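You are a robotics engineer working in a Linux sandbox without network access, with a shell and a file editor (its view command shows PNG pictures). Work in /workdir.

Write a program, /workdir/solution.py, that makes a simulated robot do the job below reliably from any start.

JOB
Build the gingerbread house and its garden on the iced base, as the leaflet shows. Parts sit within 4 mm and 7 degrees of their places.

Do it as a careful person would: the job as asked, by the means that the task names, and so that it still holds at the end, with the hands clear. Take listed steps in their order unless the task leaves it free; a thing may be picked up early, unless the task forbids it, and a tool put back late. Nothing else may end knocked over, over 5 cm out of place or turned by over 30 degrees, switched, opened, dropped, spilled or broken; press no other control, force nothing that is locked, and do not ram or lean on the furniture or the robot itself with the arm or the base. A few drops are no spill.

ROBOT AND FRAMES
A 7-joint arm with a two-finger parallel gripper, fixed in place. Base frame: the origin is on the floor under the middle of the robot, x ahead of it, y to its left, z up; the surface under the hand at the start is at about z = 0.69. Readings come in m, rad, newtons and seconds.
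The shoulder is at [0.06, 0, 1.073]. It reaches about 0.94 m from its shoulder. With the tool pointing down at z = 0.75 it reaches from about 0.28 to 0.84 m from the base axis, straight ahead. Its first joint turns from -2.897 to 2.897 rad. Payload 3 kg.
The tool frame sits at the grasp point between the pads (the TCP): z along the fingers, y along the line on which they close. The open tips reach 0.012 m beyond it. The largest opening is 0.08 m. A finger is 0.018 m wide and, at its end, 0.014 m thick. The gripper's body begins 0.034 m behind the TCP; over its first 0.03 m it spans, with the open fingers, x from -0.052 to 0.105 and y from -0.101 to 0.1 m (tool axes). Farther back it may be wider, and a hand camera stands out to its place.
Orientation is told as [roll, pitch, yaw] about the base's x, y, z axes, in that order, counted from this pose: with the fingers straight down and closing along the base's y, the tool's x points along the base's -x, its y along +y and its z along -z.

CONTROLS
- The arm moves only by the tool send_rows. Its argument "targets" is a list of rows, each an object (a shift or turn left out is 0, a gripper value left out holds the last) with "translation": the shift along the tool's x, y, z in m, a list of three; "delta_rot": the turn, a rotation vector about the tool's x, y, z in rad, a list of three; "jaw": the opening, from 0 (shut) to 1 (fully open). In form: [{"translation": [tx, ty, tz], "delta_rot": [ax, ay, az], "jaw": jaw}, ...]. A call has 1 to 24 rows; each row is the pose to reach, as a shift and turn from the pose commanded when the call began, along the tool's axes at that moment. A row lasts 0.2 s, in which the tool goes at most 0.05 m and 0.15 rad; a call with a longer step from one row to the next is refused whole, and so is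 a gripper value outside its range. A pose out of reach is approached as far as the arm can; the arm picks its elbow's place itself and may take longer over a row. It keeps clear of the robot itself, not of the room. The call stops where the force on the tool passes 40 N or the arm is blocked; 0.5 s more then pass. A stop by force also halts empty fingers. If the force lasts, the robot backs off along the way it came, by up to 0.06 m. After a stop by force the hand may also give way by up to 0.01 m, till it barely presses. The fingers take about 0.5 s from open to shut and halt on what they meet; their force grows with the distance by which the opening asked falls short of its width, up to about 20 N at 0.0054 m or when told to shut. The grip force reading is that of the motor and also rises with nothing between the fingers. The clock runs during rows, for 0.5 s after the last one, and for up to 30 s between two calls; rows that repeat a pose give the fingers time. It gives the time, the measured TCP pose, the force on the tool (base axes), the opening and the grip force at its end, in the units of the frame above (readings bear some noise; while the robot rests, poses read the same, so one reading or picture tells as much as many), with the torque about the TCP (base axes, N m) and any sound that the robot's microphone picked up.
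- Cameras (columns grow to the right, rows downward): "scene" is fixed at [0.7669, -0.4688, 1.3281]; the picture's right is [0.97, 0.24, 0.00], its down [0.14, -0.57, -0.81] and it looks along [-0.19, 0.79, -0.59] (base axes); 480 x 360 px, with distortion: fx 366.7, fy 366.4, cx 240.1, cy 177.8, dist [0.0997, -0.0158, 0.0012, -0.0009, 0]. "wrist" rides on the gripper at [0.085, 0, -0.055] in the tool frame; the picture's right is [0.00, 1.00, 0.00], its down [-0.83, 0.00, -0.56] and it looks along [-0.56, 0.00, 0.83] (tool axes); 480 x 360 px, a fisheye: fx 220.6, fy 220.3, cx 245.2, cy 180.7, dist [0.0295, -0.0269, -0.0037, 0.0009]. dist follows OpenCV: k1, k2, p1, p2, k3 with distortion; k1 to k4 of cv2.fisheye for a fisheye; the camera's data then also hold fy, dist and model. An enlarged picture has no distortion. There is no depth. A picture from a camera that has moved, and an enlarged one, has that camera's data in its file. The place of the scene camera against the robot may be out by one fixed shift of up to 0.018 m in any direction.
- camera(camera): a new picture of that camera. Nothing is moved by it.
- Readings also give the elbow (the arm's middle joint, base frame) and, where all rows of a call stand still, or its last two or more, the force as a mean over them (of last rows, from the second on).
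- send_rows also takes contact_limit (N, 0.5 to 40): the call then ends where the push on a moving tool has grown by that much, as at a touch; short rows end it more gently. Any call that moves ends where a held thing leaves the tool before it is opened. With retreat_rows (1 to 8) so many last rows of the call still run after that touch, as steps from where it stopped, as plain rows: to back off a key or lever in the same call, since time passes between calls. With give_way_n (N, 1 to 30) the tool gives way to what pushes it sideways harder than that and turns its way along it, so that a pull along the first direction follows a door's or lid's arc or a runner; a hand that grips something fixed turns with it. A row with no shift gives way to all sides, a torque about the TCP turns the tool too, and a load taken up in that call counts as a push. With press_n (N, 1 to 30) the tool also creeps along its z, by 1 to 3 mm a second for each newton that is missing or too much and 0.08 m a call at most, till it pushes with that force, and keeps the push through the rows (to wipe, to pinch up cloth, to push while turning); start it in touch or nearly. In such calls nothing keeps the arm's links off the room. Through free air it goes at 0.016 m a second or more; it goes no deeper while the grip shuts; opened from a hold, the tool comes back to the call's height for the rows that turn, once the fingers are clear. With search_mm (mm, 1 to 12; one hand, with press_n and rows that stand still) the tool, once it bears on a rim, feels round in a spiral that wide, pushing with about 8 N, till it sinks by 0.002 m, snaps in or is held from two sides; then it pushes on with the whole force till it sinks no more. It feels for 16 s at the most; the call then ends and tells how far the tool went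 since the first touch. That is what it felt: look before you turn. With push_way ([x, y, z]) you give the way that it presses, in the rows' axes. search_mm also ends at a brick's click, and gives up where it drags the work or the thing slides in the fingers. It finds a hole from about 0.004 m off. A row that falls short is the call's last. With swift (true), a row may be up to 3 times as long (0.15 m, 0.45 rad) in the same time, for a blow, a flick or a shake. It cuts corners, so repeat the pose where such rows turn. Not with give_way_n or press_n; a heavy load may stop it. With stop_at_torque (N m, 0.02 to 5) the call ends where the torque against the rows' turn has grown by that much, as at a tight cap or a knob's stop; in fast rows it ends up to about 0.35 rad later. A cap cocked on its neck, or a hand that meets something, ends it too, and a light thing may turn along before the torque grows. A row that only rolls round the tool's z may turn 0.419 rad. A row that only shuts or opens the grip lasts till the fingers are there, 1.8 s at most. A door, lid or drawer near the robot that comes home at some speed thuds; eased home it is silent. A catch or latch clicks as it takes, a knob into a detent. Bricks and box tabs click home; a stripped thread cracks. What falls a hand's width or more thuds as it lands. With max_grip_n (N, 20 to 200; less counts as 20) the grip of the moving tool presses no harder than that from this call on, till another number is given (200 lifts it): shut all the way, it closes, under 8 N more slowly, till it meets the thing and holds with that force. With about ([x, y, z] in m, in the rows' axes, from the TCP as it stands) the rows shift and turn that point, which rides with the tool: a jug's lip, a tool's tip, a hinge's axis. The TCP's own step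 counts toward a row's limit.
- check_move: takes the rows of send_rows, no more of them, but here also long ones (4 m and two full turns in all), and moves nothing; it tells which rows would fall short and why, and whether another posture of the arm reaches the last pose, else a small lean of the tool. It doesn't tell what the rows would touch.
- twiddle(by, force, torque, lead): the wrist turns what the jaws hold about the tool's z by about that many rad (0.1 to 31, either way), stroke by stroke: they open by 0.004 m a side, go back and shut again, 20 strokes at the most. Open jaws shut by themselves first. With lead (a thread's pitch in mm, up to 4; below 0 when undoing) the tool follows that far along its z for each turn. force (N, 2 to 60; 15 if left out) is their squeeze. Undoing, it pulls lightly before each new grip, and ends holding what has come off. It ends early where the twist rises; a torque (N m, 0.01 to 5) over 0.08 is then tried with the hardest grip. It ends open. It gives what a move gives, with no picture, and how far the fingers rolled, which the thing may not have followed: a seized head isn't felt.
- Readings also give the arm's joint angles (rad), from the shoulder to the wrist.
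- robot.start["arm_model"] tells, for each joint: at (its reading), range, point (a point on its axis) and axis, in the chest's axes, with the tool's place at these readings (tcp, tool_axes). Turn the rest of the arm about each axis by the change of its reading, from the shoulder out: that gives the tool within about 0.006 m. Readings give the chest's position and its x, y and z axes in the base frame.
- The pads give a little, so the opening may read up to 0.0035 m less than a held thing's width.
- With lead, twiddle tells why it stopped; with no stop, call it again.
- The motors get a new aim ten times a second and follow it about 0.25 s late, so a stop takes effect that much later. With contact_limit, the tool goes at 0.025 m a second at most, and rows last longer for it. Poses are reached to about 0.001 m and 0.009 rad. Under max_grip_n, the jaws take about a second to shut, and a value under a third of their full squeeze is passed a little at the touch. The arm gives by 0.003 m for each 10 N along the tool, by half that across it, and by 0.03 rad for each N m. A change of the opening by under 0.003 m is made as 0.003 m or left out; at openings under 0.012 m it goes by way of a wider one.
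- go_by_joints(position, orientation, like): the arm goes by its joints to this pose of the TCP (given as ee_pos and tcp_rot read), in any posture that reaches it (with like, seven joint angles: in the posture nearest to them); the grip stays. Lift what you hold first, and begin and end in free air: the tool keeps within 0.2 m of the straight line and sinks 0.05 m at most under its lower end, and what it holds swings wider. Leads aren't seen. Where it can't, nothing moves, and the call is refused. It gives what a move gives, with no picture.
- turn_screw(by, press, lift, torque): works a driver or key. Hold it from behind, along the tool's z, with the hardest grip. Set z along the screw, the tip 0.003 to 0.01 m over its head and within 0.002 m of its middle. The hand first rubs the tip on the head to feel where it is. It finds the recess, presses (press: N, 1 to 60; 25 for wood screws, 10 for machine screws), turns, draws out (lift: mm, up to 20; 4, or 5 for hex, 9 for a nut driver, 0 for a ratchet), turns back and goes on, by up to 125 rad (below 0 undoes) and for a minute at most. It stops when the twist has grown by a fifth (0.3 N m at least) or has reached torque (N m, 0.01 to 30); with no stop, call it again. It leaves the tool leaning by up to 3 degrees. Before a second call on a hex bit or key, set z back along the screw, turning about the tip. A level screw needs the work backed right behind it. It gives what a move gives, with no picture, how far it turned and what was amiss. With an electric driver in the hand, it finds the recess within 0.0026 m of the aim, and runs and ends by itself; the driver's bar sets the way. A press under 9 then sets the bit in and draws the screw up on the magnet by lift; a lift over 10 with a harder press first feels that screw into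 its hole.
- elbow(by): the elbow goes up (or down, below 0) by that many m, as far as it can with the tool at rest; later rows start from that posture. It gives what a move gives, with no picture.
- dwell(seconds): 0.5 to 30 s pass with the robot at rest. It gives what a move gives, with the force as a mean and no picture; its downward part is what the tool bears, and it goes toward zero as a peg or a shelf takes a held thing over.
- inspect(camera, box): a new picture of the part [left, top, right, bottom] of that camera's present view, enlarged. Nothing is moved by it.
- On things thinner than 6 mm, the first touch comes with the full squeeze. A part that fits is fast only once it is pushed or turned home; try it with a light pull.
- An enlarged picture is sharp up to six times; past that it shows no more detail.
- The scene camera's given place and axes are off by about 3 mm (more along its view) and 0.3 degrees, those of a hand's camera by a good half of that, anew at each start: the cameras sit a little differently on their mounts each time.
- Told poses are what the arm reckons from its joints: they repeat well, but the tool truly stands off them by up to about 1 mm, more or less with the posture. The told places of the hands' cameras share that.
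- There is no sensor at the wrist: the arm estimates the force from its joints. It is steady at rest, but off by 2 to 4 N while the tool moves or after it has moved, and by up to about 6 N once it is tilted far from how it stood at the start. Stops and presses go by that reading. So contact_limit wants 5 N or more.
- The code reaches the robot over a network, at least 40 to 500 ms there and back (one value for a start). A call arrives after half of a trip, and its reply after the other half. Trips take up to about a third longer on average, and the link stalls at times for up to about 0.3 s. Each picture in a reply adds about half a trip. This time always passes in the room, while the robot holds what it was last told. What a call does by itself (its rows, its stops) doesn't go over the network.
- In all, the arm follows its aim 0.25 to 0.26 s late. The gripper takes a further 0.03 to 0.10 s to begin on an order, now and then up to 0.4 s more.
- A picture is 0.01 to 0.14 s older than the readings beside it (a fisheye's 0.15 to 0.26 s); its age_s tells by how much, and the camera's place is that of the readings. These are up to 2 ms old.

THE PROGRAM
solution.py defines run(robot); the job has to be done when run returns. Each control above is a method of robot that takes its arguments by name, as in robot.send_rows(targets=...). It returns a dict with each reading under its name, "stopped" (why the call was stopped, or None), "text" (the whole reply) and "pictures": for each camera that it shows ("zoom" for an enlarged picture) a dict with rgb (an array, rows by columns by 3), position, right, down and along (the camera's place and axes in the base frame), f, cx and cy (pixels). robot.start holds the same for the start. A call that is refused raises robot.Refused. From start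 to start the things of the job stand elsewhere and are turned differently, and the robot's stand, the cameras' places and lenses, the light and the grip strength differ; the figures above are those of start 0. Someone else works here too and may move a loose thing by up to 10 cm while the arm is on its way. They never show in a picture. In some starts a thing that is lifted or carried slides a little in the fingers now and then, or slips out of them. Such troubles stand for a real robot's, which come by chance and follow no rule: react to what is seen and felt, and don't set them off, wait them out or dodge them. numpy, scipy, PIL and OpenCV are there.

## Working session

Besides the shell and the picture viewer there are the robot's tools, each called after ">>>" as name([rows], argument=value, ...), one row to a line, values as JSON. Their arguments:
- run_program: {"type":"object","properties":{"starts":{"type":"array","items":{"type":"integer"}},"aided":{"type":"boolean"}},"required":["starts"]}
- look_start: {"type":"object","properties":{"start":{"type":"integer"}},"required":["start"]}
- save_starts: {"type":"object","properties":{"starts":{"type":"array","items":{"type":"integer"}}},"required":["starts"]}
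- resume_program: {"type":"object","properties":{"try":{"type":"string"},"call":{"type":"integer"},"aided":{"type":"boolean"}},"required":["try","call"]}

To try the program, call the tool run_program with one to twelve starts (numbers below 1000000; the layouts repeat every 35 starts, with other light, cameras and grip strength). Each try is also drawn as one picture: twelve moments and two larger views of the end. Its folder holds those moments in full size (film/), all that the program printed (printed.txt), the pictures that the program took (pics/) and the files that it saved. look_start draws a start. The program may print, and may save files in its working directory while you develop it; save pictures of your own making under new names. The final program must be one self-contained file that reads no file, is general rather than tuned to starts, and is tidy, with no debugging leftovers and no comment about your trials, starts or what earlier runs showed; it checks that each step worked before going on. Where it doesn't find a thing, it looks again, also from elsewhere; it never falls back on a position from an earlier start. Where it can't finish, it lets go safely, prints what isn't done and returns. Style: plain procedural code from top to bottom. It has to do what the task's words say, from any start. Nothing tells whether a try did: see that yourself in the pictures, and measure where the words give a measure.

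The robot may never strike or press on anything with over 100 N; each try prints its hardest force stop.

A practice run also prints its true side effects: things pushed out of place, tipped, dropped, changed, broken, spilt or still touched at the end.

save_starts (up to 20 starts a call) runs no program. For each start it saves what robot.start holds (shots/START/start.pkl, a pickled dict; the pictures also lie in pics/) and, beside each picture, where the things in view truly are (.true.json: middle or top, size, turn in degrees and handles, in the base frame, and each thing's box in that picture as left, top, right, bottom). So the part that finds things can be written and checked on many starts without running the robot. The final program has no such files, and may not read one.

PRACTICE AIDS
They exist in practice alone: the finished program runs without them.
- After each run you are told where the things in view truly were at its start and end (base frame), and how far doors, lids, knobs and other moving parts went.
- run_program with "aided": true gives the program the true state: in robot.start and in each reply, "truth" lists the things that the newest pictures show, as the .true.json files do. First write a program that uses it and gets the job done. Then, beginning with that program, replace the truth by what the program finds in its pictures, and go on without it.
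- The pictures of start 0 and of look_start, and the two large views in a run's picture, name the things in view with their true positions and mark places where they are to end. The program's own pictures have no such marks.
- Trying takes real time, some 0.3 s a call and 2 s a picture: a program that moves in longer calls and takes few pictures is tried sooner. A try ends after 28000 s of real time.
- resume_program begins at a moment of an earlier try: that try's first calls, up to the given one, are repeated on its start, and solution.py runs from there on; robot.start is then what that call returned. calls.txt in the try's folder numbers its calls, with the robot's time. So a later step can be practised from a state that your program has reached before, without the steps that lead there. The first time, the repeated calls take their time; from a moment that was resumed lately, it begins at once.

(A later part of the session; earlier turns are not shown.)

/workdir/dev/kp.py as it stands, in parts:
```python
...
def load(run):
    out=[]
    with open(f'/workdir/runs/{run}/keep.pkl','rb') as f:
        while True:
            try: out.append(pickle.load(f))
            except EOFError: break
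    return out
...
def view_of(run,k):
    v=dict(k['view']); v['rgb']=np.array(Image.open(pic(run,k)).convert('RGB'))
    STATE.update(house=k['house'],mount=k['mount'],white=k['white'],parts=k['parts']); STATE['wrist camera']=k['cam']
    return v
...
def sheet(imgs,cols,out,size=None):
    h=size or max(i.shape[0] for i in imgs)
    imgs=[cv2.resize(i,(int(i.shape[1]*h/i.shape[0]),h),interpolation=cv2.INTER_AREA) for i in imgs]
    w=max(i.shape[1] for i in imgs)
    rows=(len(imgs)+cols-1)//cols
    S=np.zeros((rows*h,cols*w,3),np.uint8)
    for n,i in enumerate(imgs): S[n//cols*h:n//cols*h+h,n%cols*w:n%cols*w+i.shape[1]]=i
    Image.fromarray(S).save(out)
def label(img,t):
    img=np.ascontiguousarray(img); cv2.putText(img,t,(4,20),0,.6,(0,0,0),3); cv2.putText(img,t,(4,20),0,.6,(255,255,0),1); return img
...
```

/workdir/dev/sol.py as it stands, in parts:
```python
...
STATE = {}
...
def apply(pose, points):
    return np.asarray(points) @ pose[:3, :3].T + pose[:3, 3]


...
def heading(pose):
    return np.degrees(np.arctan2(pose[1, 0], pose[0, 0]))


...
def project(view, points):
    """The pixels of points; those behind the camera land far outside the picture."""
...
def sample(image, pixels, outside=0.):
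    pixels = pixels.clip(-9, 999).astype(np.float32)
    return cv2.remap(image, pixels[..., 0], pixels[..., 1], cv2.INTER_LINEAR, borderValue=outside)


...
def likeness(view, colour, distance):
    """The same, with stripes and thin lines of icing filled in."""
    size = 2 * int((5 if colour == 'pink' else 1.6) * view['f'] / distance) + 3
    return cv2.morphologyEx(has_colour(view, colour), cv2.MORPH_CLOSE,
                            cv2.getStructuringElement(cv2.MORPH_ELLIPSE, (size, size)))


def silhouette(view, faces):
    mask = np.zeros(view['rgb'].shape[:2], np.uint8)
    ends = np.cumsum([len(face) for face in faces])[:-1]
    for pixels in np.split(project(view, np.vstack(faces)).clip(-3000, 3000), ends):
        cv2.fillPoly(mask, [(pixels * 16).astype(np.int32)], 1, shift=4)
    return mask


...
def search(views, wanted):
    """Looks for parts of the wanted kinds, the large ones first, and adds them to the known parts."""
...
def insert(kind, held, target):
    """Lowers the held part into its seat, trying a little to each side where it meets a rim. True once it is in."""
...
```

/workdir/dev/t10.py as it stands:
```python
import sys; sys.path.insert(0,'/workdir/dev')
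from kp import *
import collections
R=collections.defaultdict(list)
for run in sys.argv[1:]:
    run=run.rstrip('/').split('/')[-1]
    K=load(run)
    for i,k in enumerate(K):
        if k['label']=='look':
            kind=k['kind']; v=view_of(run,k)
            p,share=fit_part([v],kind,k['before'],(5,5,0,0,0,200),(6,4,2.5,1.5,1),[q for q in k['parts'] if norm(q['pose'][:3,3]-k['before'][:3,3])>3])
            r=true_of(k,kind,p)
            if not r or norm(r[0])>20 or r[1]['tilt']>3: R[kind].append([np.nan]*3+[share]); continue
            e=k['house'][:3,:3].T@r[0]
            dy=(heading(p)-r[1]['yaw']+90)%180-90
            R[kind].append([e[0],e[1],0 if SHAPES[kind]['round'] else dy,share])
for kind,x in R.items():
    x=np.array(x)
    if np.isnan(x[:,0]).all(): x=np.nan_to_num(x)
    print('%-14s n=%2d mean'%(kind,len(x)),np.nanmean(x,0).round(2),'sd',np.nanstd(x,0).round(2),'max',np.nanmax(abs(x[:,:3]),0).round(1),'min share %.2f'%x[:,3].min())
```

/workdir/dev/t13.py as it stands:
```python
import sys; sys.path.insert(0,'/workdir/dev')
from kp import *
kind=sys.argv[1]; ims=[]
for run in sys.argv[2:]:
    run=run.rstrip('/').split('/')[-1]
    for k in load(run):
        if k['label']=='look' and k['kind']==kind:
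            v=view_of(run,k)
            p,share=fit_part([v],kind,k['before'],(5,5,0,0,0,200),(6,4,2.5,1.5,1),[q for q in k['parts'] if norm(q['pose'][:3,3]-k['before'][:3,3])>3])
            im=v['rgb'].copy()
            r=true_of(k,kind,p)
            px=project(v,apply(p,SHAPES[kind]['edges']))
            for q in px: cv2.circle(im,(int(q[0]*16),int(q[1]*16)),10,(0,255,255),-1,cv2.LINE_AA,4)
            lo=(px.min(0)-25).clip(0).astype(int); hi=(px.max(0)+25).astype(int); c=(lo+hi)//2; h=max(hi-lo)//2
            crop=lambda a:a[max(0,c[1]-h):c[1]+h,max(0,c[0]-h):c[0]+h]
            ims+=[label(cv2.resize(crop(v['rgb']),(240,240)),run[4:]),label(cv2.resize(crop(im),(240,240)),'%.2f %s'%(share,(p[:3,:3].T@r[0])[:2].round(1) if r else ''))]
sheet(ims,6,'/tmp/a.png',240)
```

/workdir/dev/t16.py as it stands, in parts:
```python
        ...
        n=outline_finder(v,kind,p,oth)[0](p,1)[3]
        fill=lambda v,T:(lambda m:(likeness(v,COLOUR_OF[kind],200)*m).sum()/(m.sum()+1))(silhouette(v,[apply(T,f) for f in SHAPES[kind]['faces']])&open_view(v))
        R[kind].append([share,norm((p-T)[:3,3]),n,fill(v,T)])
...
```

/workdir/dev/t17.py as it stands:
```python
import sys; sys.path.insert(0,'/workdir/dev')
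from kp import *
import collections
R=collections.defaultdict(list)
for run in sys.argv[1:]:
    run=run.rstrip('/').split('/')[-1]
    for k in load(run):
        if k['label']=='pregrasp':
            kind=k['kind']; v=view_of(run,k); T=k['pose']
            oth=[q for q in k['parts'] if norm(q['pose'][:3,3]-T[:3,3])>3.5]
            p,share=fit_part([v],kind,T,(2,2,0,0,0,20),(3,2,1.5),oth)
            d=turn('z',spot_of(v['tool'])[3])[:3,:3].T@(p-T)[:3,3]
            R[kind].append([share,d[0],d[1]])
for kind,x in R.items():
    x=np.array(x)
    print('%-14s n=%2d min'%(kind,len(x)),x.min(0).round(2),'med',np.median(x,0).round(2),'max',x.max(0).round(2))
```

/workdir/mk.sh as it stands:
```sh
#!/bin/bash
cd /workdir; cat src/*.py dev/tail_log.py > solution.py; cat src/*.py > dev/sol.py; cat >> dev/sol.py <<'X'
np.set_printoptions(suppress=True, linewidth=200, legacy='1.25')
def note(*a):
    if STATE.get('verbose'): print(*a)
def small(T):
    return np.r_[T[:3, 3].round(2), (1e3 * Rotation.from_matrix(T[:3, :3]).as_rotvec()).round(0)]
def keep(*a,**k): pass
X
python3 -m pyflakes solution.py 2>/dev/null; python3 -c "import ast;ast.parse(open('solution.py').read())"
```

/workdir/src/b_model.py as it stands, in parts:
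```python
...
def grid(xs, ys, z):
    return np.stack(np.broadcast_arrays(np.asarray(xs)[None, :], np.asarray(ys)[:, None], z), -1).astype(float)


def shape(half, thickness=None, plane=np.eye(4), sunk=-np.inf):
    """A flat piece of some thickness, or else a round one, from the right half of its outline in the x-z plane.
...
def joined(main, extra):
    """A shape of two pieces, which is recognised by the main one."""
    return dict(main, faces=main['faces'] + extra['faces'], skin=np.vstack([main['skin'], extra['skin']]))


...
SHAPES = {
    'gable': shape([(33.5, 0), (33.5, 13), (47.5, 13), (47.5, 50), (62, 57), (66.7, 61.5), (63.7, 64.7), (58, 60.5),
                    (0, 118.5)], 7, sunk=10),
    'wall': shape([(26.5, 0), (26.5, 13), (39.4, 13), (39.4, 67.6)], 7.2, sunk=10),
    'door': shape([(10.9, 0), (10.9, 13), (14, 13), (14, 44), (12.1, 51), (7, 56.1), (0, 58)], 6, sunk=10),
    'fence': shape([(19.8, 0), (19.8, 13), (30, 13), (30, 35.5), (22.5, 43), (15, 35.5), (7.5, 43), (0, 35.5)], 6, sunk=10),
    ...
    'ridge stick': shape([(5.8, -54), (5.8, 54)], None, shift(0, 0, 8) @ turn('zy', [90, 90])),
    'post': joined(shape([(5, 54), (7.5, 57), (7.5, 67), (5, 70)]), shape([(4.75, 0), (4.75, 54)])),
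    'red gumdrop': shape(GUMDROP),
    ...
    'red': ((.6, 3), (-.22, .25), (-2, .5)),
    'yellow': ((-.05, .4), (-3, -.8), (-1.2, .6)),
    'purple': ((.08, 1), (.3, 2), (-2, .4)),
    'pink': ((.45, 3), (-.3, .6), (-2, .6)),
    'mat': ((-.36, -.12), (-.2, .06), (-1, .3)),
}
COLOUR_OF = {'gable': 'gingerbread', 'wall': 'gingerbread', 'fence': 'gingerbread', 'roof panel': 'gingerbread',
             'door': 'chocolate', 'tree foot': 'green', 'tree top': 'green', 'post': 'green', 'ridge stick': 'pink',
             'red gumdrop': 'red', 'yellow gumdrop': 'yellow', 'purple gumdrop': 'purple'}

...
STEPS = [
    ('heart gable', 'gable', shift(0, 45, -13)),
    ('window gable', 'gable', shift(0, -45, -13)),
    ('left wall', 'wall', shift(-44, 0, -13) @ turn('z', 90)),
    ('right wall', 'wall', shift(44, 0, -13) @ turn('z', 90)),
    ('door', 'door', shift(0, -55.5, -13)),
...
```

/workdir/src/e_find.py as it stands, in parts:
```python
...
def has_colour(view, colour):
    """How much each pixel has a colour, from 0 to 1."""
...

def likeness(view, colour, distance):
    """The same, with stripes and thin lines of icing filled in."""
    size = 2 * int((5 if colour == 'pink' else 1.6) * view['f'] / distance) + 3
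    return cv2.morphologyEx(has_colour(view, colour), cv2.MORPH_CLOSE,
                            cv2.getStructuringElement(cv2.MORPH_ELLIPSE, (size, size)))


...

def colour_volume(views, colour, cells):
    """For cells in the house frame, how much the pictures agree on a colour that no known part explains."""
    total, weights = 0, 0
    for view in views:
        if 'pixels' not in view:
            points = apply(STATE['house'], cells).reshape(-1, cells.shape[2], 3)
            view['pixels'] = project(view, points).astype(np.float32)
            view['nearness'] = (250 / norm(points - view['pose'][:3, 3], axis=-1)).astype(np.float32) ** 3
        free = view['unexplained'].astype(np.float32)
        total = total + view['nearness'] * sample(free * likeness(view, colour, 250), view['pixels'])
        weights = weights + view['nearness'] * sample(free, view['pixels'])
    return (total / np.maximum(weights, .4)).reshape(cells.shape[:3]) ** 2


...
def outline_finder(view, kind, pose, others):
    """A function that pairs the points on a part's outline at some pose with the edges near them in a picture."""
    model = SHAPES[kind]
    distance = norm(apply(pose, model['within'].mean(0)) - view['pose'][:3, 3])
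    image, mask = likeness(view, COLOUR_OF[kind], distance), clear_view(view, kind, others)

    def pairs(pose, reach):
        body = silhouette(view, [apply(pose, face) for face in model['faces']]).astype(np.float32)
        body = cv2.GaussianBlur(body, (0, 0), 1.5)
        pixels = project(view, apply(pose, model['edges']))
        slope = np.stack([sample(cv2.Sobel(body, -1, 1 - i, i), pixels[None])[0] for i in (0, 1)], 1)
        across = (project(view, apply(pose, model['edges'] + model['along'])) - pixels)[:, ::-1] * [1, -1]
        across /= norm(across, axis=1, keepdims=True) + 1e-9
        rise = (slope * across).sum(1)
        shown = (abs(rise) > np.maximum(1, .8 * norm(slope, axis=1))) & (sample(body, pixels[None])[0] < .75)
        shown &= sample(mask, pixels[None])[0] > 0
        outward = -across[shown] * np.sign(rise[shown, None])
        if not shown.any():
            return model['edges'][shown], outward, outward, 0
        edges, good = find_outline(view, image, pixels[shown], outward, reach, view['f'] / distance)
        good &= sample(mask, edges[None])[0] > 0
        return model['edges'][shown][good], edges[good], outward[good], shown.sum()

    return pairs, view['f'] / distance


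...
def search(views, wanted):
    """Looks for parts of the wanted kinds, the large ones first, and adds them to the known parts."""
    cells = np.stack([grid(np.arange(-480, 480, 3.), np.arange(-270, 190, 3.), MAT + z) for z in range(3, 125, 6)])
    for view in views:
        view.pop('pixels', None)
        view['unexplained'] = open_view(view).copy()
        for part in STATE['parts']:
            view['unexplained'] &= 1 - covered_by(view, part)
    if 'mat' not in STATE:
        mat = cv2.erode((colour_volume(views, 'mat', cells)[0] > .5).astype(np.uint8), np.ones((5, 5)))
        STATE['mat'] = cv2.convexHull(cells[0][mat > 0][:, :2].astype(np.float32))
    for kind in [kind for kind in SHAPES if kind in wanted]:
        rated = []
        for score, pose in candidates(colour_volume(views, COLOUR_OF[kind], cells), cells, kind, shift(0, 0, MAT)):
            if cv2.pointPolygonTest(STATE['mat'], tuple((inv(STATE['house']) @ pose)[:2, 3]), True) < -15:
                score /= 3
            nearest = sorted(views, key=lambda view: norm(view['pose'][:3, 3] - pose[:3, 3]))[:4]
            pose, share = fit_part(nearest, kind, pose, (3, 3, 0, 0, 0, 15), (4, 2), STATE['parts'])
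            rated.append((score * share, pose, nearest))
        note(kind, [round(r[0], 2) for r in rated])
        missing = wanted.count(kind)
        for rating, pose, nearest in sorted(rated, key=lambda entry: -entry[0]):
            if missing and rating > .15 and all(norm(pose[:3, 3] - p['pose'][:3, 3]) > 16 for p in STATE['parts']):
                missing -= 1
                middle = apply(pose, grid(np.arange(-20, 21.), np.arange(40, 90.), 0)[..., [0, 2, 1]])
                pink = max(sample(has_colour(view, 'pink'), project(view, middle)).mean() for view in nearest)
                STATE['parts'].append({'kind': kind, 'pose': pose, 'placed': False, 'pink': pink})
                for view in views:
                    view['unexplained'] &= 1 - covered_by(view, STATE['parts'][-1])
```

```bash
cd /workdir && python3 - <<'E'
s=open('src/b_model.py').read()
s=s.replace("'ridge stick': 'pink'","'ridge stick': 'pale red'").replace("    'mat': ((","    'pale red': ((.18, 3), (-.13, .25), (-.9, .6)),\n    'mat': ((")
open('src/b_model.py','w').write(s)
s=open('src/e_find.py').read()
s=s.replace("(5 if colour == 'pink' else 1.6)","(5 if colour == 'pale red' else 1.6)")
open('src/e_find.py','w').write(s)
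E
./mk.sh; cat > dev/t18.py <<'E'
import sys,time; sys.path.insert(0,'/workdir/dev')
from kp import *
import sol
for run in sys.argv[1:]:
    run=run.rstrip('/').split('/')[-1]
    K=load(run); S=[k for k in K if k['label']=='survey'][:12]
    V=[view_of(run,k) for k in S]; STATE['parts']=[]; STATE.pop('mat',None); log=[]
    sol.note=lambda *a:log.append(a)
    t0=time.time(); search(V,[k for _,k,_ in STEPS]); o=[]
    for p in STATE['parts']:
        L=[k for k in K if k['label']=='look' and k['kind']==p['kind'] and norm(k['pose'][:3,3]-p['pose'][:3,3])<20]
        if L:
            e=inv(L[0]['pose'])@p['pose']; a=0 if SHAPES[p['kind']]['round'] and p['kind']!='ridge stick' else (heading(e)+90)%180-90
            if norm(e[:3,3])>3.5 or abs(a)>3: o.append('%s %.1f %.0f'%(p['kind'],norm(e[:3,3]),a))
    n={k:[q[1] for q in STEPS].count(k) for k in SHAPES}
    print(run,len(STATE['parts']),'%.0fs'%(time.time()-t0),o,' '.join('%s %.2f/%.2f'%(k[:3]+k[-2:],(sorted(r)[::-1]+[0,0,0])[n[k]-1],(sorted(r)[::-1]+[0,0,0])[n[k]]) for k,r in log))
E
python3 dev/t18.py runs/013_start{0,2,3,4,5,6} > /tmp/o1 & python3 dev/t18.py runs/013_start{7,9,11,12,13} runs/012_start1; wait; cat /tmp/o1;  python3 dev/t16.py runs/012_start[18] runs/013_start{0,11} | grep stick;  python3 dev/t10.py runs/012_start[18] runs/013_start{0,11} | grep stick
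```

```text
013_start7 19 17s ['door 0.7 -4'] gable 0.57/0.15 walll 0.61/0.19 dooor 0.67/0.12 fence 0.84/0.27 treot 0.86/0.47 treop 0.72/0.10 rooel 0.73/0.22 ridck 0.78/0.42 posst 0.84/0.00 redop 0.92/0.00 yelop 0.83/0.00 purop 0.91/0.00
013_start9 19 14s ['door 0.6 -3'] gable 0.56/0.18 walll 0.50/0.20 dooor 0.61/0.14 fence 0.77/0.27 treot 0.76/0.39 treop 0.54/0.09 rooel 0.59/0.18 ridck 0.74/0.41 posst 0.82/0.00 redop 0.93/0.00 yelop 0.83/0.00 purop 0.90/0.00
013_start11 19 14s [] gable 0.56/0.10 walll 0.48/0.19 dooor 0.55/0.18 fence 0.74/0.34 treot 0.77/0.37 treop 0.61/0.10 rooel 0.56/0.16 ridck 0.74/0.40 posst 0.76/0.00 redop 0.91/0.00 yelop 0.87/0.00 purop 0.93/0.00
013_start12 19 14s [] gable 0.59/0.16 walll 0.52/0.20 dooor 0.59/0.18 fence 0.78/0.28 treot 0.83/0.41 treop 0.70/0.08 rooel 0.70/0.20 ridck 0.80/0.43 posst 0.83/0.00 redop 0.92/0.00 yelop 0.88/0.00 purop 0.91/0.00
013_start13 19 14s [] gable 0.55/0.16 walll 0.53/0.21 dooor 0.68/0.15 fence 0.82/0.27 treot 0.82/0.37 treop 0.63/0.08 rooel 0.73/0.23 ridck 0.81/0.44 posst 0.84/0.00 redop 0.92/0.00 yelop 0.87/0.00 purop 0.91/0.00
012_start1 19 13s [] gable 0.41/0.15 walll 0.44/0.15 dooor 0.44/0.19 fence 0.58/0.25 treot 0.57/0.23 treop 0.36/0.07 rooel 0.39/0.17 ridck 0.62/0.34 posst 0.72/0.00 redop 0.93/0.00 yelop 0.48/0.00 purop 0.89/0.00
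013_start0 19 16s [] gable 0.56/0.11 walll 0.53/0.19 dooor 0.51/0.18 fence 0.76/0.28 treot 0.74/0.40 treop 0.54/0.09 rooel 0.60/0.18 ridck 0.71/0.39 posst 0.80/0.00 redop 0.93/0.00 yelop 0.64/0.00 purop 0.92/0.00
013_start2 19 14s ['door 0.8 -4'] gable 0.60/0.15 walll 0.49/0.18 dooor 0.61/0.16 fence 0.72/0.28 treot 0.76/0.39 treop 0.59/0.06 rooel 0.62/0.19 ridck 0.76/0.42 posst 0.82/0.00 redop 0.93/0.00 yelop 0.82/0.00 purop 0.91/0.00
013_start3 19 15s [] gable 0.55/0.10 walll 0.46/0.18 dooor 0.50/0.20 fence 0.70/0.27 treot 0.74/0.33 treop 0.56/0.07 rooel 0.50/0.16 ridck 0.66/0.36 posst 0.80/0.00 redop 0.92/0.00 yelop 0.82/0.00 purop 0.92/0.00
013_start4 19 13s [] gable 0.50/0.09 walll 0.46/0.16 dooor 0.55/0.18 fence 0.67/0.30 treot 0.76/0.36 treop 0.59/0.09 rooel 0.54/0.16 ridck 0.71/0.39 posst 0.80/0.00 redop 0.92/0.00 yelop 0.93/0.00 purop 0.91/0.00
013_start5 19 12s ['door 1.0 -4'] gable 0.54/0.16 walll 0.44/0.18 dooor 0.53/0.21 fence 0.63/0.28 treot 0.75/0.30 treop 0.55/0.09 rooel 0.54/0.16 ridck 0.69/0.37 posst 0.79/0.00 redop 0.93/0.00 yelop 0.50/0.00 purop 0.92/0.00
013_start6 19 14s [] gable 0.62/0.18 walll 0.48/0.18 dooor 0.61/0.11 fence 0.71/0.30 treot 0.78/0.39 treop 0.61/0.07 rooel 0.67/0.19 ridck 0.79/0.42 posst 0.84/0.00 redop 0.93/0.00 yelop 0.86/0.00 purop 0.90/0.00
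ridge stick    n= 3 min [  0.74   0.14 336.     0.77] max [  0.84   0.73 477.     0.92] | absent med [  0.05   2.7  244.     0.03] max [  0.11   4.72 458.     0.23]
ridge stick    n= 3 mean [0.   0.   0.   0.71] sd [0.   0.   0.   0.02] max [0. 0. 0.] min share 0.68
```

```bash
cd /workdir && python3 dev/t13.py 'yellow gumdrop' $(cat dev/R13); cp /tmp/a.png /tmp/b.png; cat > /tmp/d.py <<'E'
import sys; sys.path.insert(0,'/workdir/dev')
from kp import *
ims=[]
for run in ['012_start1','013_start5']:
    K=load(run); S=[k for k in K if k['label']=='survey'][:12]
    y=[p for p in K[14]['parts'] if 'yellow' in p['kind']][0]
    V=sorted([view_of(run,k) for k in S],key=lambda v:norm(v['pose'][:3,3]-y['pose'][:3,3]))[:4]
    for v in V:
        c=project(v,apply(y['pose'],[0,0,15])).astype(int)
        f=lambda a:cv2.resize(np.ascontiguousarray(a[max(0,c[1]-25):c[1]+25,max(0,c[0]-25):c[0]+25]),(200,200),interpolation=0)
        ims+=[f(v['rgb']),f(np.dstack([likeness(v,'yellow',250)*255,silhouette(v,[apply(y['pose'],q) for q in SHAPES[y['kind']]['faces']])*120,0*v['rgb'][...,0]]).astype(np.uint8))]
sheet(ims,8,'/tmp/a.png',200)
a=np.array(Image.open('/tmp/a.png'));b=np.array(Image.open('/tmp/b.png'));o=np.zeros((a.shape[0]+b.shape[0],1600,3),np.uint8);o[:400]=a;o[400:,:b.shape[1]]=b;Image.fromarray(o).save('/tmp/a.png')
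E
python3 /tmp/d.py
```

```text
(no output)
```

View /tmp/a.png

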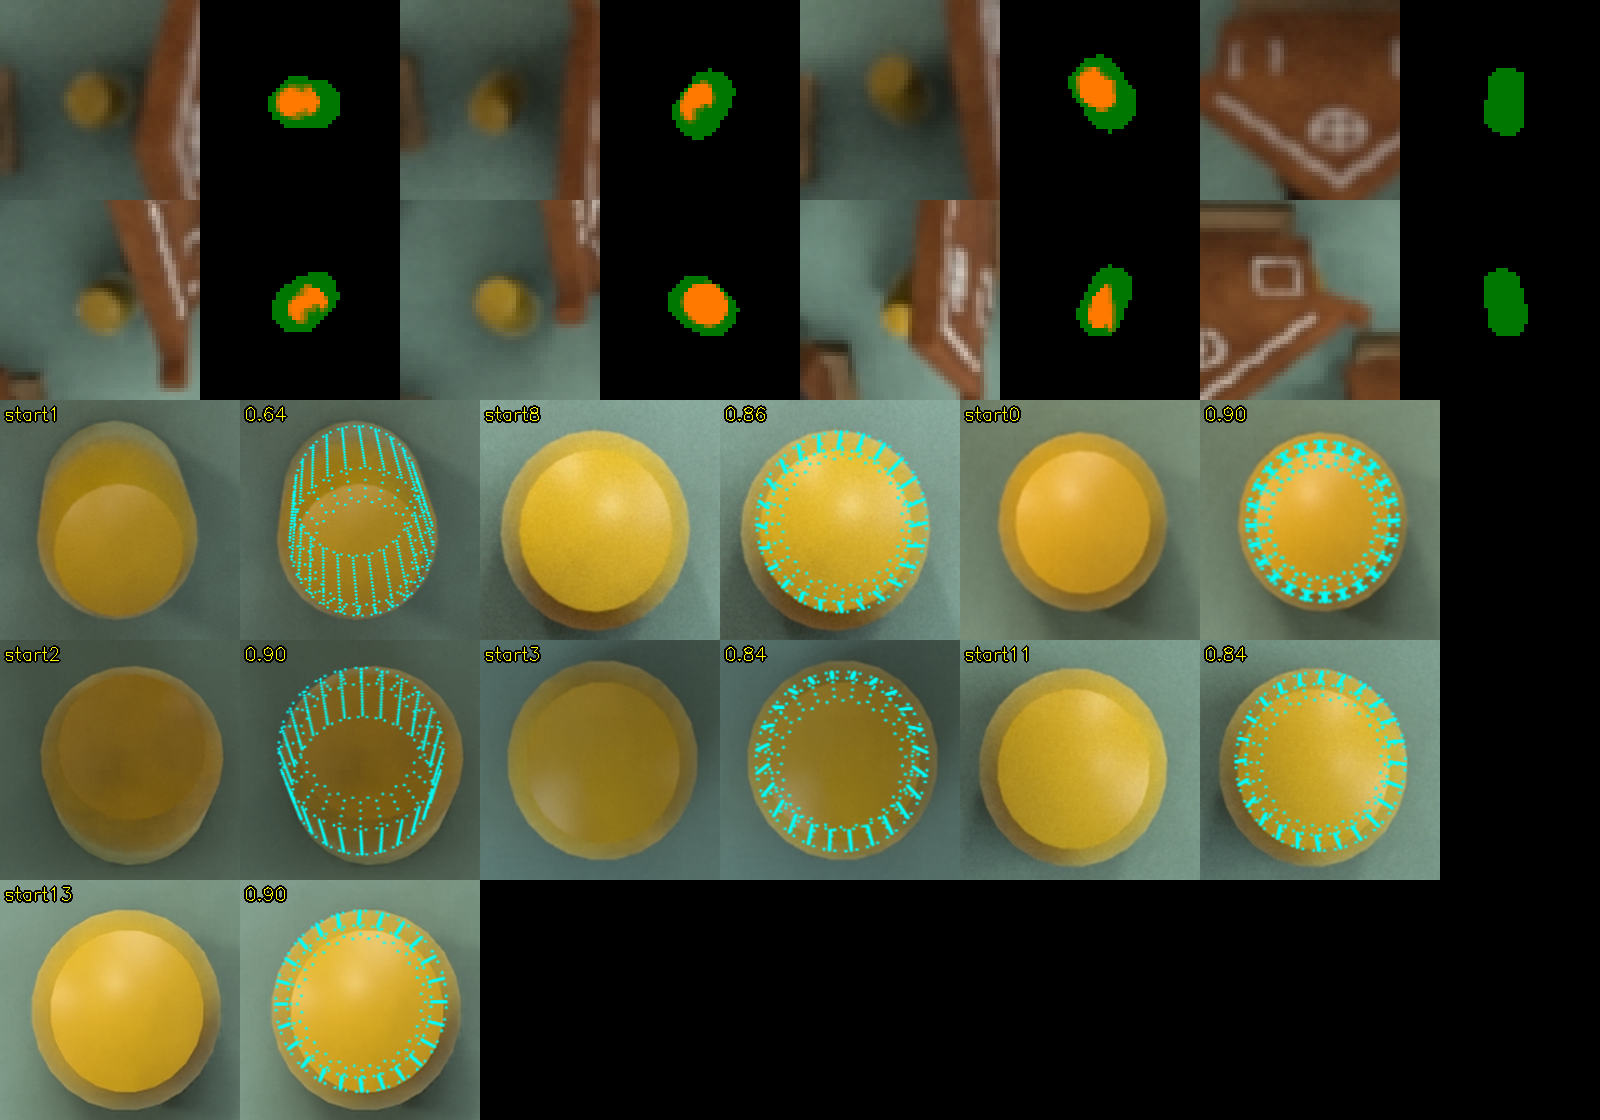

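```bash
cd /workdir && grep -ho '"name": "[a-z ]*", "centre[^}]*' shots/{0,1,4}/pics/000_scene.true.json | head -0; python3 - <<'E'
import json,glob
S={}
for f in glob.glob('/workdir/shots/*/pics/*.true.json'):
    for t in json.load(open(f))['things']:
        S.setdefault(t['name'],set()).add(str(t.get('size'))+' z%s'%(t.get('centre',[0,0,0])[2]))
for k,v in S.items(): print(k,list(v)[:3])
E
sed -i "s/GUMDROP = .*/GUMDROP = [(8.6, 0), (8.6, 25), (6.8, 29)]/; s/'yellow': ((-.05, .4), (-3, -.8), (-1.2, .6))/'yellow': ((-.08, .42), (-3, -.62), (-1.8, .6))/" src/b_model.py; ./mk.sh; python3 dev/t18.py runs/013_start{0,5} runs/012_start1 | sed 's/gable.*posst//' & python3 dev/t10.py $(cat dev/R13) | grep gum; wait
```

```text
heart gable ['[0.136, 0.008, 0.119] z0.762']
window gable ['[0.136, 0.008, 0.119] z0.762']
house wall ['[0.08, 0.008, 0.068] z0.736']
fence piece ['[0.06, 0.006, 0.043] z0.724']
tree foot ['[0.052, 0.006, 0.067] z0.736']
chocolate door ['[0.028, 0.006, 0.058] z0.731']
tree top ['[0.052, 0.006, 0.074] z0.739']
candy post ['[0.016, 0.016, 0.07] z0.737']
roof panel ['[0.08, 0.118, 0.024] z0.714']
red gumdrop ['[0.018, 0.018, 0.029] z0.716']
red gumdrop    n= 5 mean [-0.03 -0.11  0.    0.96] sd [0.46 0.51 0.   0.02] max [0.8 0.8 0. ] min share 0.92
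yellow gumdrop n= 7 mean [0.   0.   0.   0.94] sd [0.   0.   0.   0.06] max [0. 0. 0.] min share 0.83
purple gumdrop n= 7 mean [0.   0.   0.   0.96] sd [0.   0.   0.   0.02] max [0. 0. 0.] min share 0.91
013_start0 19 10s []  0.80/0.00 redop 0.90/0.00 yelop 0.66/0.00 purop 0.90/0.00
013_start5 19 12s ['door 1.0 -4']  0.79/0.00 redop 0.90/0.00 yelop 0.62/0.00 purop 0.90/0.00
012_start1 19 11s []  0.72/0.00 redop 0.89/0.00 yelop 0.62/0.00 purop 0.87/0.00
```

```bash
cd /workdir && cat > /tmp/d.py <<'E'
import sys; sys.path.insert(0,'/workdir/dev')
from kp import *
run='013_start0'; K=load(run)
P=[k for k in K if k['label']=='look'][0]['parts']
out=[]
for p in P:
    if p['kind'] in [o[0] for o in out]: continue
    best=None
    for k in K:
        if k['view']['camera']!='wrist' or any(norm(q['pose'][:3,3]-p['pose'][:3,3])<15 for q in k['parts']): continue
        STATE['mount']=k['mount']; c=k['view']['pose'][:3,3]-p['pose'][:3,3]
        px=project(k['view'],apply(p['pose'],[(-45,-20,10),(45,20,10),(45,-20,10),(-45,20,10)]))
        if px.min()<0 or px.max()>478: continue
        sc=k['view']['f']/norm(c)*(c[2]/norm(c))**4
        if best is None or sc>best[0]: best=(sc,k)
    if not best: continue
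    v=view_of(run,best[1]); G=grid(np.arange(-60,60,.3),np.arange(-30,30,.3),10)
    im=sample(v['rgb'],project(v,apply(p['pose'],G)))
    for t in range(0,400,33): im[:4,int(round(t/33*10/.3))%400]=255
    for t in range(6): im[int(t*10/.3),:4]=255
    out.append((p['kind'],label(im,p['kind'])))
sheet([o[1] for o in out],4,'/tmp/a.png',200)
E
python3 /tmp/d.py
```

```text
(no output)
```

View /tmp/a.png

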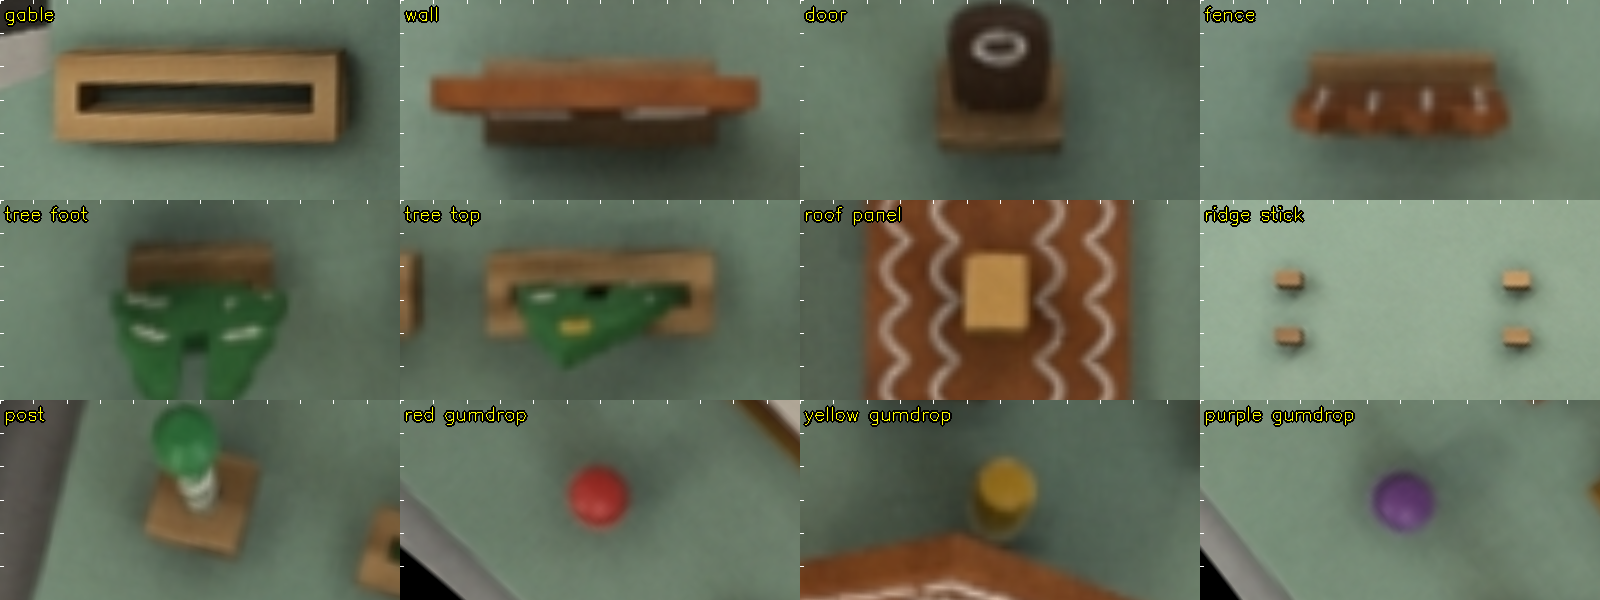

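```bash
cd /workdir && python3 - <<'E'
s=open('src/b_model.py').read()
s=s.replace("""    'post': joined(shape([(5, 54), (7.5, 57), (7.5, 67), (5, 70)]), shape([(4.75, 0), (4.75, 54)])),""","""    'post': shape([(4.75, 0), (4.75, 54), (7.7, 57), (7.7, 67), (5, 70)], sunk=10),""")
open('src/b_model.py','w').write(s)
s=open('src/e_find.py').read()
s=s.replace('''def likeness(view, colour, distance):
    """The same, with stripes and thin lines of icing filled in."""
    size = 2 * int((5 if colour == 'pale red' else 1.6) * view['f'] / distance) + 3
    return cv2.morphologyEx(has_colour(view, colour), cv2.MORPH_CLOSE,''','''def likeness(view, kind, distance):
    """How much each pixel has the colour of a kind of thing, with stripes and thin lines of icing filled in."""
    size = 2 * int((5 if kind in ('ridge stick', 'post') else 1.6) * view['f'] / distance) + 3
    return cv2.morphologyEx(has_colour(view, COLOUR_OF[kind]), cv2.MORPH_CLOSE,''')
s=s.replace("likeness(view, COLOUR_OF[kind], distance)","likeness(view, kind, distance)").replace("def colour_volume(views, colour, cells)","def colour_volume(views, kind, cells)").replace("likeness(view, colour, 250)","likeness(view, kind, 250)").replace("colour_volume(views, COLOUR_OF[kind], cells)","colour_volume(views, kind, cells)")
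open('src/e_find.py','w').write(s)
s=open('src/b_model.py').read()
s=s.replace("'purple gumdrop': 'purple'}","'purple gumdrop': 'purple', 'mat': 'mat'}")
open('src/b_model.py','w').write(s)
E
./mk.sh; sed -i "s/likeness(v,COLOUR_OF\[kind\],200)/likeness(v,kind,200)/; s/^        oth=.*/        oth=[]/" dev/t16.py;  python3 dev/t16.py $(cat dev/R13) & (python3 dev/t10.py $(cat dev/R13) | grep post; python3 dev/t17.py $(cat dev/R13) | grep post;  python3 dev/t18.py runs/013_start{0,5} runs/012_start1 | sed 's/gable.*ridck//'); wait
```

```text
post           n=14 mean [-0.49 -0.63  0.    0.84] sd [0.75 0.55 0.   0.07] max [1.9 1.7 0. ] min share 0.70
gable          n=24 min [  0.95   0.07 131.     0.74] max [  1.     1.01 409.     0.93] | absent med [  0.04   1.28 235.     0.04] max [  0.05   5.43 240.     0.08]
wall           n=24 min [  0.33   0.18 146.     0.8 ] max [  0.85  11.44 233.     0.98] | absent med [  0.03   4.6  153.     0.07] max [  0.39  10.07 194.     0.84]
door           n=12 min [ 0.  0. 80.  0.] max [  0.89   2.45 110.     0.94] | absent med [ 0.12  2.3  95.5   0.09] max [ 0.26  3.86 98.    0.3 ]
tree foot      n= 9 min [  0.91   0.06 120.     0.63] max [  0.98   2.9  292.     0.77] | absent med [ 0.  0. 66.  0.] max [  0.   0. 134.   0.]
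tree top       n= 9 min [  0.38   0.17 100.     0.54] max [  0.97   1.57 232.     0.92] | absent med [0. 0. 0. 0.] max [  0.19   6.61 233.     0.18]
roof panel     n=10 min [  0.21   0.38 186.     0.55] max [  0.84   3.76 262.     0.94] | absent med [  0.05   3.45 221.     0.37] max [  0.13   8.4  249.     0.43]
red gumdrop    n= 5 min [ 0.57  1.01 52.    0.6 ] max [  0.99   1.61 110.     0.7 ] | absent med [  0.   0. 183.   0.] max [  0.01   3.52 214.     0.03]
yellow gumdrop n= 7 min [ 0.56  0.54 48.    0.59] max [  0.98   3.54 104.     0.71] | absent med [  0.   0. 190.   0.] max [  0.   0. 232.   0.]
purple gumdrop n= 7 min [ 0.56  0.6  61.    0.65] max [  0.99   1.77 104.     0.74] | absent med [  0.   0. 185.   0.] max [  0.   0. 207.   0.]
post           n=14 min [ 0.5   0.11 74.    0.43] max [  0.99  10.43 195.     0.88] | absent med [  0.   0. 263.   0.] max [  0.   0. 357.   0.]
fence          n=20 min [  0.7    0.13 124.     0.58] max [  0.98   2.28 213.     0.84] | absent med [  0.05   0.24 129.     0.03] max [  0.45   1.41 171.     0.2 ]
ridge stick    n= 4 min [  0.74   0.14 328.     0.77] max [  0.84   0.73 477.     0.92] | absent med [  0.03   3.3  263.5    0.03] max [  0.11   4.72 458.     0.23]
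post           n=14 min [ 0.54 -0.47 -0.65] med [ 0.76  1.13 -0.3 ] max [0.91 9.91 0.57]
013_start0 18 10s []  0.71/0.39 posst 0.14/0.00 redop 0.90/0.00 yelop 0.66/0.00 purop 0.90/0.00
013_start5 18 11s ['door 1.0 -4']  0.69/0.37 posst 0.13/0.00 redop 0.90/0.00 yelop 0.62/0.00 purop 0.90/0.00
012_start1 18 11s []  0.62/0.34 posst 0.00/0.00 redop 0.89/0.00 yelop 0.62/0.00 purop 0.87/0.00
```

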